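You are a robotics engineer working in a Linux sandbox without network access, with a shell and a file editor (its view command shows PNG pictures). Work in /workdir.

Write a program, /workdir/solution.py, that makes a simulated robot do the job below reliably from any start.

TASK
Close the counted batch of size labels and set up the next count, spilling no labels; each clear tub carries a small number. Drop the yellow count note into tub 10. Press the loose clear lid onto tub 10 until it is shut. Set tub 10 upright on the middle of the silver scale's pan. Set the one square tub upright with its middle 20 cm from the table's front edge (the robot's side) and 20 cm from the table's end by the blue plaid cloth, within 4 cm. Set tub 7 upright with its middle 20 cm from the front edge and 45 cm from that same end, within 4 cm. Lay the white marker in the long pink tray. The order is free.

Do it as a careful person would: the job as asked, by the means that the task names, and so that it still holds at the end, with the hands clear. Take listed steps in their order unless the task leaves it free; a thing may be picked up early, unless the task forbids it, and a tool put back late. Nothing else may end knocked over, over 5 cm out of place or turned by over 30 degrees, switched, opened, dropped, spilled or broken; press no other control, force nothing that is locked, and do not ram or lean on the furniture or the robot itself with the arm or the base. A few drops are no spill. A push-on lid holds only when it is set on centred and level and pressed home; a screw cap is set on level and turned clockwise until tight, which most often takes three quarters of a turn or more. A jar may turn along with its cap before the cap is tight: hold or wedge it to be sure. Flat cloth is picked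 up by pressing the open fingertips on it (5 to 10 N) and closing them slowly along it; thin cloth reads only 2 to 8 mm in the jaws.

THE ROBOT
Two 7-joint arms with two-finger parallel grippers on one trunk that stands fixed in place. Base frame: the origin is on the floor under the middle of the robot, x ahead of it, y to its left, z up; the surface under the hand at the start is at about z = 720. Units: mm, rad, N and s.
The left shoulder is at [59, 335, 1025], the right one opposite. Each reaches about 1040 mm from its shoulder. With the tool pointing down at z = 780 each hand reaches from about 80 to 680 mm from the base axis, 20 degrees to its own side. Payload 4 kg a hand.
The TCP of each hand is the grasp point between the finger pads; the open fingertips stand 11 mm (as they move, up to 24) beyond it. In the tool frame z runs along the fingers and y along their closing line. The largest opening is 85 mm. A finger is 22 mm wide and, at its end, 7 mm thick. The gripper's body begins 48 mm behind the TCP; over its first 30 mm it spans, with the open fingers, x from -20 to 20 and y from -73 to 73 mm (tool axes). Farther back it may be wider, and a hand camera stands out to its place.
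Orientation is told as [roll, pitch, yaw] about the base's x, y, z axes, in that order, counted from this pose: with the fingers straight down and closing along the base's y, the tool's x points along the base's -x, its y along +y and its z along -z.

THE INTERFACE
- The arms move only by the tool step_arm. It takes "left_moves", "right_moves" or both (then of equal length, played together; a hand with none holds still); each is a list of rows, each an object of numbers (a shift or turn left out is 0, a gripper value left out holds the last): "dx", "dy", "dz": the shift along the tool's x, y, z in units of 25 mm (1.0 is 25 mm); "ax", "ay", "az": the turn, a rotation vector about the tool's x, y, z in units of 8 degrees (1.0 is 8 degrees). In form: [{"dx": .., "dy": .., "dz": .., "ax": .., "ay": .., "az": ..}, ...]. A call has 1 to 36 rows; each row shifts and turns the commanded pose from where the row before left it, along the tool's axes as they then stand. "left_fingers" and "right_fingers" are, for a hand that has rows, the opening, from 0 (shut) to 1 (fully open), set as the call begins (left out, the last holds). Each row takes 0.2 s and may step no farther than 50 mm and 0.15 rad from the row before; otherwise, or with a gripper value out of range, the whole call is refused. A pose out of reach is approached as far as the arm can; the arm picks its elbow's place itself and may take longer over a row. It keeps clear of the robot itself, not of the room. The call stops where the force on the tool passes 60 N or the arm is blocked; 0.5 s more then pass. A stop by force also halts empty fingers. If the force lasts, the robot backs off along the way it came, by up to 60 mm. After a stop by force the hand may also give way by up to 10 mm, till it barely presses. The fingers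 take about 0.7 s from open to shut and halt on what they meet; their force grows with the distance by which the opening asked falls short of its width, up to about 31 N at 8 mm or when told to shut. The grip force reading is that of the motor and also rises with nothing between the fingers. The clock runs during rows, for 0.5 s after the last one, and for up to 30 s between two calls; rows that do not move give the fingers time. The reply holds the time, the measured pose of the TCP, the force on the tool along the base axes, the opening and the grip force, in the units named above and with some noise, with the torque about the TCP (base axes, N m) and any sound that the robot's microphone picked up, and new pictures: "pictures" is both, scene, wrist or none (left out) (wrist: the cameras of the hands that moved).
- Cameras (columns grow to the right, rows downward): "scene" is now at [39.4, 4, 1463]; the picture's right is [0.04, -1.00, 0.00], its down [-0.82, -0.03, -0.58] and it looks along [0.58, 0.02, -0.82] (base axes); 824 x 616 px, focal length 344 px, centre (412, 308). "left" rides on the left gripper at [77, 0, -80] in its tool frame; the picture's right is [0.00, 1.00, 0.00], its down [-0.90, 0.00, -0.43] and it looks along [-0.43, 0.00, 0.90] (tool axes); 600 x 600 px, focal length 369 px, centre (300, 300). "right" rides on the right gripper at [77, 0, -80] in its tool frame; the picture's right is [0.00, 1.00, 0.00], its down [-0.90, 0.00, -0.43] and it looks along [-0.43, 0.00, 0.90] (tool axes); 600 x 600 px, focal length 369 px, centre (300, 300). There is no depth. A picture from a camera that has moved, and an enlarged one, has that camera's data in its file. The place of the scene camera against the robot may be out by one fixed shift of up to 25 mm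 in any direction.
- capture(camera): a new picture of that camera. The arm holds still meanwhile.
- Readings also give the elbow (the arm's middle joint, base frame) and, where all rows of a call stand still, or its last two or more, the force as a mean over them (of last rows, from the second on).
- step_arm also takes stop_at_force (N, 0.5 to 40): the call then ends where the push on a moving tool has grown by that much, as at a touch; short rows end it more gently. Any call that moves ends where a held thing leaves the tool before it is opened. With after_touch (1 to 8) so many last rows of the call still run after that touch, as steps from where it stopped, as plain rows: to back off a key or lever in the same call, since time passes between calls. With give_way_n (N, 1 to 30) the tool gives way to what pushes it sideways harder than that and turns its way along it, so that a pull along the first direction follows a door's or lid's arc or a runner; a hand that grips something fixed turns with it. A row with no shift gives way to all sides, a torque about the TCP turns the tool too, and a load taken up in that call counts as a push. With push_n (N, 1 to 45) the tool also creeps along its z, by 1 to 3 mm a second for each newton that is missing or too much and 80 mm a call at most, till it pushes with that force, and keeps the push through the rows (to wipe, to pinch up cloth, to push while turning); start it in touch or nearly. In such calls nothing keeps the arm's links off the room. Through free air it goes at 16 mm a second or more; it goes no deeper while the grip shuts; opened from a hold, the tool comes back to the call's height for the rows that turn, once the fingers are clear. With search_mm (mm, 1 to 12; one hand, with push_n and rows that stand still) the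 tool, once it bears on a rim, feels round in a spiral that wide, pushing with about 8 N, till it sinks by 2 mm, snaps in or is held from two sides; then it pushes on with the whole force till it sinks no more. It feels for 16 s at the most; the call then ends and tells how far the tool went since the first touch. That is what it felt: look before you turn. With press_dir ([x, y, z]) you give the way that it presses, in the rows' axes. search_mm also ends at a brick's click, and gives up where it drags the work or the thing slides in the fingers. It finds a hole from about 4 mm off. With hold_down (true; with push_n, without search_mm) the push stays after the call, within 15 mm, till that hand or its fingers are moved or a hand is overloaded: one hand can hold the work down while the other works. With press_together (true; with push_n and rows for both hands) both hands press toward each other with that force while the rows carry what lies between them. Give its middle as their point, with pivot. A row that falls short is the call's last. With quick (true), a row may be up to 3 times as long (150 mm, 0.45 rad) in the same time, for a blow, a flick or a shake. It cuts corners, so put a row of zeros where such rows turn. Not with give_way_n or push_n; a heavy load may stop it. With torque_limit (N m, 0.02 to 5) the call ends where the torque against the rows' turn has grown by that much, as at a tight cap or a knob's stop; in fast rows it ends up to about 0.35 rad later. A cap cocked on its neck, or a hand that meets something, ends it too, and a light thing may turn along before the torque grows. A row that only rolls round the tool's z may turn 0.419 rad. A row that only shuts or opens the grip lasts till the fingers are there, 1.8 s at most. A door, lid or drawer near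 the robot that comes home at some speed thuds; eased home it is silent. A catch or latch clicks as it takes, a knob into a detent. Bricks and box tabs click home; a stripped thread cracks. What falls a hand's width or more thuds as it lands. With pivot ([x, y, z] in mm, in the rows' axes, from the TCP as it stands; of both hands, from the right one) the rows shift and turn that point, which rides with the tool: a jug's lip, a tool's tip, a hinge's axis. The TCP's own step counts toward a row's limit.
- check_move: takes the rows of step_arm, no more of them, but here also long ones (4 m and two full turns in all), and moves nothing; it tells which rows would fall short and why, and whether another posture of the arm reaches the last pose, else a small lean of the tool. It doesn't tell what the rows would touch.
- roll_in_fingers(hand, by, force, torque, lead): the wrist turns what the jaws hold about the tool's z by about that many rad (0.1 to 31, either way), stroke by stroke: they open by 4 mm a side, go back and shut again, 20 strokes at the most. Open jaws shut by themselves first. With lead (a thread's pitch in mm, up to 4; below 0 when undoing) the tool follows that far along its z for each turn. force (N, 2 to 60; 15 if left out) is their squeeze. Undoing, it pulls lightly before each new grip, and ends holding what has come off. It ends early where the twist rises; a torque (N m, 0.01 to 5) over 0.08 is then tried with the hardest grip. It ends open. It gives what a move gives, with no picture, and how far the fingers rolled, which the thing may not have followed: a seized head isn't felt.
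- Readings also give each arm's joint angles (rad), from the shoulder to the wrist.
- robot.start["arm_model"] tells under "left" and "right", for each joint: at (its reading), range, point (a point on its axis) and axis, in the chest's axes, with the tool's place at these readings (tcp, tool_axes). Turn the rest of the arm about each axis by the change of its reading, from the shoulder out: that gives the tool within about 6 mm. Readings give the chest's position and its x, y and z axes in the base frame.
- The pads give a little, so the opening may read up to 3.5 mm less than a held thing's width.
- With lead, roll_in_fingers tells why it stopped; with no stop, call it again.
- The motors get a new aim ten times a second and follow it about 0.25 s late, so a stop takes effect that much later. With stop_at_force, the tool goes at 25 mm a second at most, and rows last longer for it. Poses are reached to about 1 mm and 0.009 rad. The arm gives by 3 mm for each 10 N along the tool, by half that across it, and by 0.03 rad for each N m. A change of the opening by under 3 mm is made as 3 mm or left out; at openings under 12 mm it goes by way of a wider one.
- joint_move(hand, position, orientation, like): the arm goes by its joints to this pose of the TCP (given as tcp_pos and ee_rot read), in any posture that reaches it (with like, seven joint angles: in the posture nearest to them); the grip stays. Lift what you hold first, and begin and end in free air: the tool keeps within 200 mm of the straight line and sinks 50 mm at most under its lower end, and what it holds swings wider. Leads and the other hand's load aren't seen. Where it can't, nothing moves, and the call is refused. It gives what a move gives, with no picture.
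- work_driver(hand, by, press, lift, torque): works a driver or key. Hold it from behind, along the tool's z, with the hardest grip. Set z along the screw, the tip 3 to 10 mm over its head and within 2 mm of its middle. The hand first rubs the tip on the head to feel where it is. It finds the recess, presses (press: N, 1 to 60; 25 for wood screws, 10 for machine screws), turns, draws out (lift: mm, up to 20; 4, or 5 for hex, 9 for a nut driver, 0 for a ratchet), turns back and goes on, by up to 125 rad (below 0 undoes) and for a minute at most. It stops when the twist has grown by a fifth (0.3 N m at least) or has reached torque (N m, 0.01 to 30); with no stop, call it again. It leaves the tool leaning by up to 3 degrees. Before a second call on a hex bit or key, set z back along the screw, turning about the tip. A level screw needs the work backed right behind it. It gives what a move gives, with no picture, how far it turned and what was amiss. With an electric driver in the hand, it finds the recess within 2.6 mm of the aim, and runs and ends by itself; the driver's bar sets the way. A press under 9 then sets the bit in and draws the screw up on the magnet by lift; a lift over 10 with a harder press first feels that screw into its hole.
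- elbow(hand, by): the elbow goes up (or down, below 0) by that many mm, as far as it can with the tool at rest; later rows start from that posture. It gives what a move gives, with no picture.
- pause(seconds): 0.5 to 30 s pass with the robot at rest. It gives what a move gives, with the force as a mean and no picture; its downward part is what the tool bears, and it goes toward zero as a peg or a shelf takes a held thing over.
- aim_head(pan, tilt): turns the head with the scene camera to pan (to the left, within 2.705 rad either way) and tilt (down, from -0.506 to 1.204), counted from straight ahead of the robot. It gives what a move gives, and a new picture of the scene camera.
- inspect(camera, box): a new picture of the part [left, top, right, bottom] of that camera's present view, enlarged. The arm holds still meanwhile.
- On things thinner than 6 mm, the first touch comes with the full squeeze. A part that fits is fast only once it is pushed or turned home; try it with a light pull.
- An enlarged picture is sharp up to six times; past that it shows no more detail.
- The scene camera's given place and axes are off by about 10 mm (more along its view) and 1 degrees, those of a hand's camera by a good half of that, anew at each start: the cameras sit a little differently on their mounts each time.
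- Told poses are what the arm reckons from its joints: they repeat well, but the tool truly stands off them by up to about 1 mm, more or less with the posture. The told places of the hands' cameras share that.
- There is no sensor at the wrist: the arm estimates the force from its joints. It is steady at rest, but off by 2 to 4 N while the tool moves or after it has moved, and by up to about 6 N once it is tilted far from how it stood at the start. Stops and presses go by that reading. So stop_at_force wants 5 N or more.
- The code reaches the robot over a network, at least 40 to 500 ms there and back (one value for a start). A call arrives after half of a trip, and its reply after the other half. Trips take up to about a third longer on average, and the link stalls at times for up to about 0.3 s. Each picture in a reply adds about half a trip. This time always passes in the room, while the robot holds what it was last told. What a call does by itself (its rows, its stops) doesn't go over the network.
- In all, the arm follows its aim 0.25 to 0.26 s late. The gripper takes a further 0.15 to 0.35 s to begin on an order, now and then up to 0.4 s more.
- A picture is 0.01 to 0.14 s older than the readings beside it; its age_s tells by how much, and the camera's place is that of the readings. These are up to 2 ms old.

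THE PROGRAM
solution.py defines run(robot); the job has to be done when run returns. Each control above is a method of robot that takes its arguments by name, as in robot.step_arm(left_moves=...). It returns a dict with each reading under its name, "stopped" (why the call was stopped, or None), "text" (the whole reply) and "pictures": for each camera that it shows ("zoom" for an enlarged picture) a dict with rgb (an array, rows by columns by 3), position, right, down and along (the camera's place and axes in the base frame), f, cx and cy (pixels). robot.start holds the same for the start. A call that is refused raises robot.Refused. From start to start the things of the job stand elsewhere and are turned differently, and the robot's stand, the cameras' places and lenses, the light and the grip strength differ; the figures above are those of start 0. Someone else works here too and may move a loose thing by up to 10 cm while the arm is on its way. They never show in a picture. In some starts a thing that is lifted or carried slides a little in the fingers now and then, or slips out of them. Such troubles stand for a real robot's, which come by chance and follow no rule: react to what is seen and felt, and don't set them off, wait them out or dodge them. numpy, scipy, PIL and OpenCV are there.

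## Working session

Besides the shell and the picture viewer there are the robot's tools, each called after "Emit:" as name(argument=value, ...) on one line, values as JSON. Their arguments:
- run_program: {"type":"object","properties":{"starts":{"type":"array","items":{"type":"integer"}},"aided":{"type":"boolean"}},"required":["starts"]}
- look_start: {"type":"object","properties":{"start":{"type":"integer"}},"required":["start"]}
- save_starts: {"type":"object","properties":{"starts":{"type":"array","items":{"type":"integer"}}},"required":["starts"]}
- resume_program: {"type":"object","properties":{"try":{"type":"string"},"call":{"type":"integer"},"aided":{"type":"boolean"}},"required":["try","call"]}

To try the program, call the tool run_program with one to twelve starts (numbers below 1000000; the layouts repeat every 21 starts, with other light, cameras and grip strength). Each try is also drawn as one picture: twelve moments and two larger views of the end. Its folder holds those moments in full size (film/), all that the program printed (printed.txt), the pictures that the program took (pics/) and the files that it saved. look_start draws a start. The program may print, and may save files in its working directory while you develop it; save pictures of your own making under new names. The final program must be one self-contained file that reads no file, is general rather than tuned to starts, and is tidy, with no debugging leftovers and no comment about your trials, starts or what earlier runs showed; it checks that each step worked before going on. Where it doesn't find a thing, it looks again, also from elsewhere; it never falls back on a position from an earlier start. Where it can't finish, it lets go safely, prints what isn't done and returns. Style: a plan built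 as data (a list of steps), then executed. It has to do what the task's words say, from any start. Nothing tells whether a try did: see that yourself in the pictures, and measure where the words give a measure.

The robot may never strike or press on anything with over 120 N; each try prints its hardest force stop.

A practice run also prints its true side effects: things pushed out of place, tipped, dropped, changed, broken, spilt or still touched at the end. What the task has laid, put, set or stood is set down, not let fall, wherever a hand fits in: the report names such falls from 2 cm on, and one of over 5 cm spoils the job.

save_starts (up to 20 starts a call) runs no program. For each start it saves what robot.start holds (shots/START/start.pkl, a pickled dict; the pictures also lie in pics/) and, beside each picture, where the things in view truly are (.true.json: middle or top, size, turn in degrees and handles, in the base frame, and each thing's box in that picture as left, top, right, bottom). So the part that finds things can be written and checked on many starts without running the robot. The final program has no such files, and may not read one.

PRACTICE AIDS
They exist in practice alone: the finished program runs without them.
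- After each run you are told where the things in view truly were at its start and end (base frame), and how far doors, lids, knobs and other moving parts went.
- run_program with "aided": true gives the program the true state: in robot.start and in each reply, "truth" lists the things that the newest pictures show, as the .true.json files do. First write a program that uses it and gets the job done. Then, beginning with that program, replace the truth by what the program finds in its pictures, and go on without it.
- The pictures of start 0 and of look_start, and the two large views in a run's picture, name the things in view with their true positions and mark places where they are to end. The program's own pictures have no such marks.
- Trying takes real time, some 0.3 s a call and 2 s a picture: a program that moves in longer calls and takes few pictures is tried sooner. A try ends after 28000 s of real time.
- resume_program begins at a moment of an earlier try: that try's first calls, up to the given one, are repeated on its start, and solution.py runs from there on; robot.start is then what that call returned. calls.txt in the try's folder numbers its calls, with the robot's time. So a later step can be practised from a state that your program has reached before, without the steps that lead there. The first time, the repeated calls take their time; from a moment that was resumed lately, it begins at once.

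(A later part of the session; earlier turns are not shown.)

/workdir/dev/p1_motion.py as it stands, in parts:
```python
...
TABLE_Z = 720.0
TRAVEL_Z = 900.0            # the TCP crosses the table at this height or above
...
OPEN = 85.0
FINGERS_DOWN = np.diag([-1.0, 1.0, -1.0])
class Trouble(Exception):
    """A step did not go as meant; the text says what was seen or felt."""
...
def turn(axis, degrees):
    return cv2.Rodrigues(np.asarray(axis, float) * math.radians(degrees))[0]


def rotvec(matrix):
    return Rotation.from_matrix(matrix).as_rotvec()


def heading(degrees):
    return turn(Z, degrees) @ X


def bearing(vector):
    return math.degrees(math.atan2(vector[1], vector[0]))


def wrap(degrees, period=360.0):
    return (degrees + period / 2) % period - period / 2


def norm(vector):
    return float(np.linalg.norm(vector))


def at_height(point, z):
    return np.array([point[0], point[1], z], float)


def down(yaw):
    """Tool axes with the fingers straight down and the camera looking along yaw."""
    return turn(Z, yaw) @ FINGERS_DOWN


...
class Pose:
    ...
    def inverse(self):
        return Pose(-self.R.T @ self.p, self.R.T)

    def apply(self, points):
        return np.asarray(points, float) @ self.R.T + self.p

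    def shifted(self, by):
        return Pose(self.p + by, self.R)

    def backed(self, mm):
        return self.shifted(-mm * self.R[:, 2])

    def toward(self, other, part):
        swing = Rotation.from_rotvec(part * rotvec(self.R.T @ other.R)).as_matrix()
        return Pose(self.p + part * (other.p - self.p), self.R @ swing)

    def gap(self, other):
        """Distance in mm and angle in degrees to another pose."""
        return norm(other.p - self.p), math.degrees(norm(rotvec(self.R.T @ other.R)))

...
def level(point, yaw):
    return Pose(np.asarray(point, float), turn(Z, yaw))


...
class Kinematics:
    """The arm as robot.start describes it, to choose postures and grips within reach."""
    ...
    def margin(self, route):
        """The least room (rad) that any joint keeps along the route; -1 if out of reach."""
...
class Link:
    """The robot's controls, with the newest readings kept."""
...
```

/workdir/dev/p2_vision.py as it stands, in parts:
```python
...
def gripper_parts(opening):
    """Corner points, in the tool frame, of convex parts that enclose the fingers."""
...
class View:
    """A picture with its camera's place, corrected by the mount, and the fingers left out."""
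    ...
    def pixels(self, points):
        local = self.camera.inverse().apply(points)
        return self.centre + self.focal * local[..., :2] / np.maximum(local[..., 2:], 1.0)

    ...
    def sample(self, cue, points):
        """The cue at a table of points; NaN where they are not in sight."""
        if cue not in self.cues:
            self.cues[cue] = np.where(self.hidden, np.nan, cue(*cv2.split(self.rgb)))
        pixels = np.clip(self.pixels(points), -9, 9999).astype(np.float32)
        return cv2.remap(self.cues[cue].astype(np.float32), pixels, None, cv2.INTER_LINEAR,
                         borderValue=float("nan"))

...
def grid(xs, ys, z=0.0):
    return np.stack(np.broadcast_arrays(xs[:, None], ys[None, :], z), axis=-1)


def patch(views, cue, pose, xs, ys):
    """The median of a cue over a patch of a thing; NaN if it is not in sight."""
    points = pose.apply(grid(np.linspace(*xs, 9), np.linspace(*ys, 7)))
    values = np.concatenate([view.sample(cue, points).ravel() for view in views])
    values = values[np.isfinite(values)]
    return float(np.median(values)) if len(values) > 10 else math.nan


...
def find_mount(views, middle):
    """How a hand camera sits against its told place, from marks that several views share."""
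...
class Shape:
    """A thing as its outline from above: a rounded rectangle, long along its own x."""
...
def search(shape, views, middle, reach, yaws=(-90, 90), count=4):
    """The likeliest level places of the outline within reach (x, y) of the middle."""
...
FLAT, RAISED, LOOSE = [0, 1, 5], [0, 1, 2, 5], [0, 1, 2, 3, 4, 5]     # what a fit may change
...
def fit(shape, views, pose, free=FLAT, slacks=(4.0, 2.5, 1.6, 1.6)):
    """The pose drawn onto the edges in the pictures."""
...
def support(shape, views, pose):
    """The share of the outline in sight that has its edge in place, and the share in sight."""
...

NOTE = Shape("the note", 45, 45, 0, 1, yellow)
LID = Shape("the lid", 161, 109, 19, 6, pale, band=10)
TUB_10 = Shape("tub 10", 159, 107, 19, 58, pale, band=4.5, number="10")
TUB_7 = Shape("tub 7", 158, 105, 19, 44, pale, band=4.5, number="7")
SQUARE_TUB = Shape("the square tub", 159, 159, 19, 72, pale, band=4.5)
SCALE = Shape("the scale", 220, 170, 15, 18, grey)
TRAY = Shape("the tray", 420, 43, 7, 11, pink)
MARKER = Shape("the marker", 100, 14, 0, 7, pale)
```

```bash
cd /workdir; python3 - <<'EOF'
s=open('dev/p2_vision.py').read()
s=s[:s.index('NOTE = Shape(')]
s+='''NOTE = Shape("the note", 45, 45, 0, 1, yellow)
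LID = Shape("the lid", 161, 109, 19, 6, pale, band=10)
TUB_10 = Shape("tub 10", 159, 107, 19, 58, pale, band=4.5, number="10")
TUB_7 = Shape("tub 7", 158, 105, 19, 44, pale, band=4.5, number="7")
SQUARE_TUB = Shape("the square tub", 159, 159, 19, 72, pale, band=4.5)
SHUT_TUB = replace(LID, name="tub 10 with its lid", height=60)
SCALE = Shape("the scale", 220, 170, 15, 18, grey)
TRAY = Shape("the tray", 420, 43, 7, 11, pink)
MARKER = Shape("the marker", 104, 14, 0, 7, pale)
HALF_TURN = level((0, 0, 0), 180)


class TableCorner(Shape):
    """The front edge and one end of the table; x runs back along the end, width along the front."""

    def outline(self):
        front = [(0, part * self.width, 0) for part in np.linspace(0.04, 1, 40)]
        end = [(part * self.length, 0, 0) for part in np.linspace(0.04, 1, 40)]
        return np.array(front + end), np.array([-X] * 40 + [-np.sign(self.width) * Y] * 40)


def cloth_side(views):
    """+1 if the blue cloth lies to the robot's left, -1 if to its right."""
    votes = 0
    for view in views:
        r, g, b = cv2.split(cv2.blur(view.rgb, (9, 9)))
        rows, columns = np.nonzero((b > 1.3 * r + 3) & (b > g) & (view.hidden == 0))
        rays = view.rays(np.c_[columns, rows]) @ view.camera.R.T
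        votes += np.sign(view.camera.p[1] + 400 * rays[:, 1]).sum()
    return 1 if votes >= 0 else -1


def oriented(shape, views, pose):
    """The pose with its x toward the telling end of the thing; None if the marks are not there."""
    ends = [pose, pose @ HALF_TURN]
    if shape is SCALE:
        display = [patch(views, green, end, (72, 92), (-25, 25)) for end in ends]
        return ends[int(display[1] > display[0])] if np.isfinite(display).all() else None
    if shape is MARKER:
        barrel = patch(views, pale, pose, (-25, 25), (-3, 3))
        caps = np.nan_to_num([barrel - patch(views, bright, end, (57, 70), (-3, 3)) for end in ends])
        return ends[caps.argmax()] if caps.max() > 0.9 else None
    if shape is NOTE:
        return pose if patch(views, yellow, pose, (-15, 15), (-15, 15)) > 0.8 else None
    return pose


def sticker(shape, end):
    """The sticker's frame on the tub's end wall: x to the right and y down, seen from outside."""
    wall = turn(Y, 12) @ np.array([Y, -Z, -X]).T
    return end @ Pose(np.array([shape.length / 2 - 8, 0, -20]), wall)


def read_number(view, frame):
    """The number from 1 to 10 that shows on a sticker, or None."""
    cell = 0.4
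    points = grid(np.arange(-18, 18, cell), np.arange(-16, 16, cell)).transpose(1, 0, 2)
    picture = view.sample(bright, frame.apply(points))
    picture = cv2.GaussianBlur(np.exp(np.nan_to_num(picture)), (0, 0), 0.7)
    scores = {}
    for number in map(str, range(1, 11)):
        ink = np.zeros((120, 200), np.uint8)
        cv2.putText(ink, number, (20, 100), cv2.FONT_HERSHEY_SIMPLEX, 3.5, 255, 15)
        left, top, width, height = cv2.boundingRect(ink)
        ink = ink[top:top + height, left:left + width]
        scores[number] = -1.0
        for tall, narrow in product((7, 8, 9, 10, 11), (0.6, 0.75, 0.9)):
            size = round(tall * narrow * width / height / cell), round(tall / cell)
            paper = 255 - np.pad(cv2.resize(ink, size, interpolation=cv2.INTER_AREA), 4)
            paper = cv2.GaussianBlur(paper.astype(np.float32), (0, 0), 1.0)
            match = cv2.matchTemplate(picture, paper, cv2.TM_CCOEFF_NORMED)
            scores[number] = max(scores[number], float(match.max()))
    best = max(scores, key=scores.get)
    return best if scores[best] > 0.65 else None
'''
open('dev/p2_vision.py','w').write(s)
EOF
cat > dev/p3_hand.py <<'EOF'


# ---------------------------------------------------------------- a hand

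CAMERA = np.array([77.0, 0.0, -80.0])
SIGHT = turn(Y, -15) @ Z    # a line of sight of the hand camera that passes clear of the fingers


def hand_points(opening):
    """Points that fill out the fingers, the gripper's body and the camera, in the tool frame."""
    body = np.array(list(product((-38, 38), (-55, 55), (-80, -150))))
    camera = CAMERA + np.array(list(product((-25, 25), (-48, 48), (-30, 16))))
    parts = gripper_parts(opening) + [body, camera]
    return np.array([a + part * (b - a) for corners in parts for a, b in combinations(corners, 2)
                     for part in (0, 1 / 3, 2 / 3, 1)]).round().astype(float)


def spaced(route, mm, degrees):
    """The poses of a route, filled in to no more than this far apart."""
    poses = [route[0]]
    for a, b in zip(route, route[1:]):
        count = max(1, math.ceil(max(np.divide(a.gap(b), (mm, degrees)))))
        poses += [a.toward(b, (k + 1) / count) for k in range(count)]
    return poses


class Hand:
    def __init__(self, link, side):
        self.link, self.side = link, side
        self.sign = 1 if side == "left" else -1
        self.arm = Kinematics(link.robot.start, side)
        self.shoulder = np.array([59.0, 335.0 * self.sign, 1025.0])
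        self.rest = Pose(np.array([400.0, 520.0 * self.sign, 1040.0]), down(90 * self.sign))
        self.mount = None
        self.taken_at = None        # where the hand closed on what it holds

    @property
    def pose(self):
        readings = self.link.readings
        axes = Rotation.from_euler("xyz", readings[f"{self.side}_ee_rot"]).as_matrix()
        return Pose(np.array(readings[f"{self.side}_tcp_pos"], float), axes @ FINGERS_DOWN)

    @property
    def opening(self):
        return min(max(self.link.readings[f"{self.side}_grip_width"], 0.0), OPEN)

    def step(self, rows, opening=None, **options):
        options[f"{self.side}_moves"] = rows
        if opening is not None:
            options[f"{self.side}_fingers"] = opening / OPEN
        reply = self.link("step_arm", **options)
        if "left the tool" in (reply["stopped"] or ""):
            self.taken_at = None
            raise Trouble(f"what the {self.side} hand held has left its fingers")
        return reply

    def follow(self, route, stride, **options):
        """Moves in straight lines, stride mm to a row; tells why it stopped, or None."""
        poses = spaced([self.pose, *route], stride, min(7.0, max(2.0, stride / 4)))
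        steps = [a.inverse() @ b for a, b in zip(poses, poses[1:])]
        rows = [dict(zip(("dx", "dy", "dz", "ax", "ay", "az"),
                         np.r_[step.p / 25, np.degrees(rotvec(step.R)) / 8].tolist()))
                for step in steps]
        for first in range(0, len(rows), 36):
            stopped = self.step(rows[first:first + 36], **options)["stopped"]
            if stopped:
                return stopped
        return None

    def move(self, *route, stride=35, **options):
        stopped = self.follow(route, stride, **options)
        if stopped:
            raise Trouble(f"the {self.side} hand met something: {stopped}")
        if self.pose.gap(route[-1])[0] > 8:
            raise Trouble(f"the {self.side} hand did not get where it was sent")

    def settle(self, goal):
        for _ in range(3):
            if max(np.divide(self.pose.gap(goal), (0.6, 0.4))) > 1:
                self.move(goal, stride=10)

    def touch(self, expected, early=4.0, late=5.0):
        """Goes down slowly onto what it should meet at about the expected pose."""
        for _ in range(2):
            met = self.follow([expected.shifted(-late * Z)], 2.5, stop_at_force=5)
            if self.pose.p[2] < expected.p[2] + early:
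                return met is not None
        raise Trouble(f"the {self.side} hand met something on its way down")

    def grip(self, opening):
        self.step([{}], opening)
        self.step([{}])
        return self.opening

    def rise(self):
        """Draws the hand back along its fingers, and up to the height for travel."""
        here = self.pose
        if here.p[2] < TRAVEL_Z - 5:
            out = here.backed(min(60.0, TRAVEL_Z - here.p[2]))
            routes = [[out, Pose(at_height(out.p, TRAVEL_Z) - inward * heading(bearing(
                out.p - self.shoulder)), out.R)] for inward in (0, 40, 80)]
            self.follow(max(routes, key=lambda route: min(self.arm.margin(route), 0.1)), 35)

    def travel(self, goal, opening=OPEN):
        """Takes the empty hand over everything to a pose in free air."""
        mm, degrees = self.pose.gap(goal)
        low = min(self.pose.p[2], goal.p[2]) < TABLE_Z + 125
        if mm > (30 if low else 150) or degrees > 25 or self.arm.margin([self.pose, goal]) < 0.1:
            self.rise()
            self.swing(Pose(at_height(goal.p, max(goal.p[2], TRAVEL_Z)), goal.R))
        if self.pose.gap(goal)[0] > 3 or self.pose.gap(goal)[1] > 2 or abs(self.opening - opening) > 3:
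            self.move(goal, opening=opening)

    def swing(self, goal):
        posture = self.arm.posture(goal)
        angles = Rotation.from_matrix(goal.R @ FINGERS_DOWN).as_euler("xyz")
        like = {} if posture is None else {"like": posture.tolist()}
        reply = self.link("joint_move", hand=self.side, position=goal.p.tolist(),
                          orientation=angles.tolist(), **like)
        if reply["stopped"]:
            raise Trouble(f"the {self.side} arm was stopped: {reply['stopped']}")

    def reaches(self, route, margin=0.15):
        """Whether the arm can come down to the route's first pose and follow it."""
        first = route[0]
        above = Pose(at_height(first.p, max(first.p[2], TRAVEL_Z)), first.R)
        return self.arm.margin([above, *route]) > margin

    def vantage(self, point, distance, yaw=None, ray=-Z):
        """A pose within reach in which the camera sees the point, as nearly as may be along the ray."""
        yaw = self.pose.yaw if yaw is None else yaw
        outward = heading(bearing(point - self.shoulder))
        options = []
        for slant, roll in product((0, 12, 24, 36), range(0, 360, 20)):
            sight = turn(np.cross(outward, Z), slant) @ ray
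            upright = down(roll)
            axes = Rotation.align_vectors([sight], [upright @ SIGHT])[0].as_matrix() @ upright
            pose = Pose(point - distance * sight - axes @ CAMERA, axes)
            cost = slant / 8 + pose.tilt / 12 + abs(wrap(pose.yaw - yaw)) / 80
            options.append((cost, pose))
        for _, pose in sorted(options, key=lambda option: option[0]):
            if pose.p[2] > TABLE_Z + 125 and self.reaches([pose], 0.25):
                return pose
        raise Trouble(f"the {self.side} hand cannot get a view of that place")

    def capture(self):
        picture = self.link("capture", camera=self.side)["pictures"][self.side]
        return picture, self.pose, self.opening

    def look(self):
        picture, tool, opening = self.capture()
        return View(picture, self.mount, tool, opening)

    def magnify(self, point, half=45):
        """An enlarged view of the place around a point."""
        readings = View(self.link.readings["pictures"][self.side], self.mount)
        column, row = np.clip(readings.pixels(point), half, 600 - half).astype(int).tolist()
        box = [column - half, row - half, column + half, row + half]
        return View(self.link("inspect", camera=self.side, box=box)["pictures"]["zoom"], self.mount)

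    def let_go(self):
        """Sets down whatever is held, if it can where it was taken, and gets clear."""
        if self.taken_at is not None:
            origin, self.taken_at = self.taken_at, None
            over = Pose(at_height(origin.p, max(self.pose.p[2], origin.p[2] + 15)), origin.R)
            self.follow([over], 15, stop_at_force=8)
            self.follow([Pose(at_height(self.pose.p, origin.p[2]), self.pose.R)], 3, stop_at_force=5)
        if self.pose.p[2] < TRAVEL_Z - 5 and self.opening < 20:
            self.grip(self.opening + 12)
        self.rise()
EOF
cat > dev/p4_world.py <<'EOF'


# ---------------------------------------------------------------- keeping track of the things

THINGS = (NOTE, LID, TUB_10, TUB_7, SQUARE_TUB, SCALE, TRAY, MARKER)
WORK_MIDDLE, WORK_REACH = np.array([620.0, 0.0, TABLE_Z]), (360, 600)
# Looks at the table for each hand: ahead, to its own side, the camera's distance, the hand's yaw.
SURVEY = ((430, 330, 400, 100), (520, 170, 270, 40), (480, 40, 380, 100),
          (740, 90, 360, 180), (720, 340, 380, 170))
CLOSE = 230.0
SURE = 0.72


def match(shape, views, guess, loose=True):
    """The outline fitted near the guess, and how well the pictures bear it out."""
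    pose = fit(shape, views, guess)
    share, seen = support(shape, views, pose)
    if share < 0.85 and shape.band and loose:
        tilted = fit(shape, views, pose, LOOSE, (5.0, 4.0, 3.0, 2.0, 1.6, 1.6))
        tilted_share, tilted_seen = support(shape, views, tilted)
        if tilted_share > max(share + 0.12, 0.8) and abs(tilted.p[2] - guess.p[2]) < 15:
            pose, share, seen = tilted, tilted_share, tilted_seen
    pose = oriented(shape, views, pose)
    return pose, share if pose is not None and seen > 0.4 else 0.0


class World:
    """Both hands, and where the things were last seen."""

    def __init__(self, robot):
        self.link = Link(robot)
        self.hands = [Hand(self.link, "left"), Hand(self.link, "right")]
        self.where = {}
        self.numbered = {}          # where each tub stood when its number was read
        self.table = None           # the corner by the cloth
        self.side = 1
        self.working = None

    def use(self, hand):
        """Makes room for this hand; None parks both."""
        if self.working not in (None, hand):
            self.working.travel(self.working.rest)
        self.working = hand
        return hand

    def hand_for(self, point):
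        """The hand at work if the point is not far over on the other side, else the nearer one."""
        if self.working is not None and point[1] * self.working.sign > -80:
            return self.working
        return self.hands[int(point[1] < 0)]

    def survey(self):
        """Views of the whole work place; the first ones also calibrate the hand cameras."""
        views = []
        for hand in self.hands:
            self.use(hand)
            shots = []
            for ahead, aside, distance, yaw in SURVEY:
                point = np.array([ahead, aside * hand.sign, TABLE_Z])
                hand.travel(hand.vantage(point, distance, yaw * hand.sign))
                shots.append(hand.capture())
            if hand.mount is None:
                middle = WORK_MIDDLE + 150 * hand.sign * Y
                hand.mount = find_mount([View(picture) for picture, _, _ in shots], middle)
            views += [View(picture, hand.mount, tool, opening) for picture, tool, opening in shots]
        return views

    def take_stock(self):
        for hand in self.hands:
            hand.rise()
            hand.swing(hand.rest)
        views = self.survey()
        self.side = cloth_side(views)
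        corner = TableCorner("the table", 280, -450 * self.side, 0, 0, wooden)
        guesses = search(corner, views, np.array([330, 480 * self.side, TABLE_Z]), 200, (-20, 20), 1)
        self.table, share = match(corner, views, guesses[0]) if guesses else (None, 0.0)
        if share < 0.4:
            raise Trouble("the table's corner is not to be seen")
        for shape in THINGS:
            for lead in self.candidates(shape, views)[:1]:
                self.where[shape] = lead

    def candidates(self, shape, views):
        guesses = search(shape, views, WORK_MIDDLE + shape.height * Z, WORK_REACH)
        matches = [match(shape, views, guess, loose=False) for guess in guesses]
        return [pose for pose, share in matches if share > 0.3]

    def leads(self, shape):
        if shape in self.where:
            yield self.where[shape]
        yield from self.candidates(shape, self.survey())

    def look_at(self, point, hand=None, swing=0):
        hand = self.use(hand or self.hand_for(point))
        hand.travel(hand.vantage(point, CLOSE + swing / 3, hand.pose.yaw + swing))
        return hand.look()

    def heights(self, shape, lead):
        """The heights at which the outline may be: on the table, or where the thing may stand."""
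        others = {LID: [LID_ON_TUB], SHUT_TUB: [SCALE.height + SHUT_TUB.height]}
        return [TABLE_Z + height for height in [shape.height] + others.get(shape, [])]

    def examine(self, shape, lead, hand, swing):
        """The thing's pose from a close look near the lead, or None."""
        for _ in range(3):
            views = [self.look_at(lead.p, hand, swing)]
            pose, share = match(shape, views, lead, loose=False)
            if share < 0.88:
                guesses = [guess for z in self.heights(shape, lead)
                           for guess in search(shape, views, at_height(lead.p, z), 125, count=2)]
                pose, share = max([(pose, share)] + [match(shape, views, guess) for guess in guesses],
                                  key=lambda found: found[1])
            if share < 0.5 or norm(pose.p - lead.p) < 30:
                return pose if share > SURE else None
            lead = pose
        return None

    def locate(self, shape, hand=None):
        """Where the thing is now; if need be it is sought from other sides and all over the table."""
        for lead in self.leads(shape):
            for swing in (0, 120):
                pose = self.examine(shape, lead, hand, swing)
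                if pose is not None and self.bears_number(shape, pose):
                    self.where[shape] = pose
                    return pose
        raise Trouble(f"{shape.name} is not to be seen")

    def bears_number(self, shape, pose):
        """False if the tub shows another number than the one sought."""
        known = self.numbered.get(shape)
        if not shape.number or (known is not None and norm(known - pose.p) < 40):
            return True
        hand = self.working
        frames = [sticker(shape, end) for end in (pose, pose @ HALF_TURN)]
        numbers = []
        for frame in sorted(frames, key=lambda frame: norm(frame.p - hand.shoulder)):
            ray = (heading(bearing(frame.R[:, 2])) - 1.1 * Z) / math.hypot(1, 1.1)
            try:
                hand.travel(hand.vantage(frame.p, 290, ray=ray))
            except Trouble:
                continue
            hand.look()
            numbers.append(read_number(hand.magnify(frame.p), frame))
            if numbers[-1] == shape.number:
                break
        if any(numbers) and shape.number not in numbers:
            return False
        self.numbered[shape] = pose.p
        return True

    def confirm(self, shape, hand):
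        """A last look from where the hand is; the thing has to be where it was."""
        known = self.where[shape]
        pose, share = match(shape, [hand.look()], known, loose=False)
        if share < 0.6 or max(np.divide(known.gap(pose), (4, 4))) > 1:
            raise Trouble(f"{shape.name} is no longer where it was")
        return pose

    def room(self, points, apart_from=()):
        """How far these points stay from the known things."""
        return min(float(shape.distance(pose, points).min()) - (10 if shape is MARKER else 0)
                   for shape, pose in self.where.items() if shape not in (NOTE, *apart_from))

    def hand_room(self, route, opening, apart_from=()):
        points = np.unique(hand_points(opening), axis=0)
        return self.room(np.array([pose.apply(points) for pose in spaced(route, 25, 10)]), apart_from)

    def on_table(self, from_front, from_end):
        return self.table.apply([from_front, -from_end * self.side, 0])
EOF
```

```text
(no output)
```

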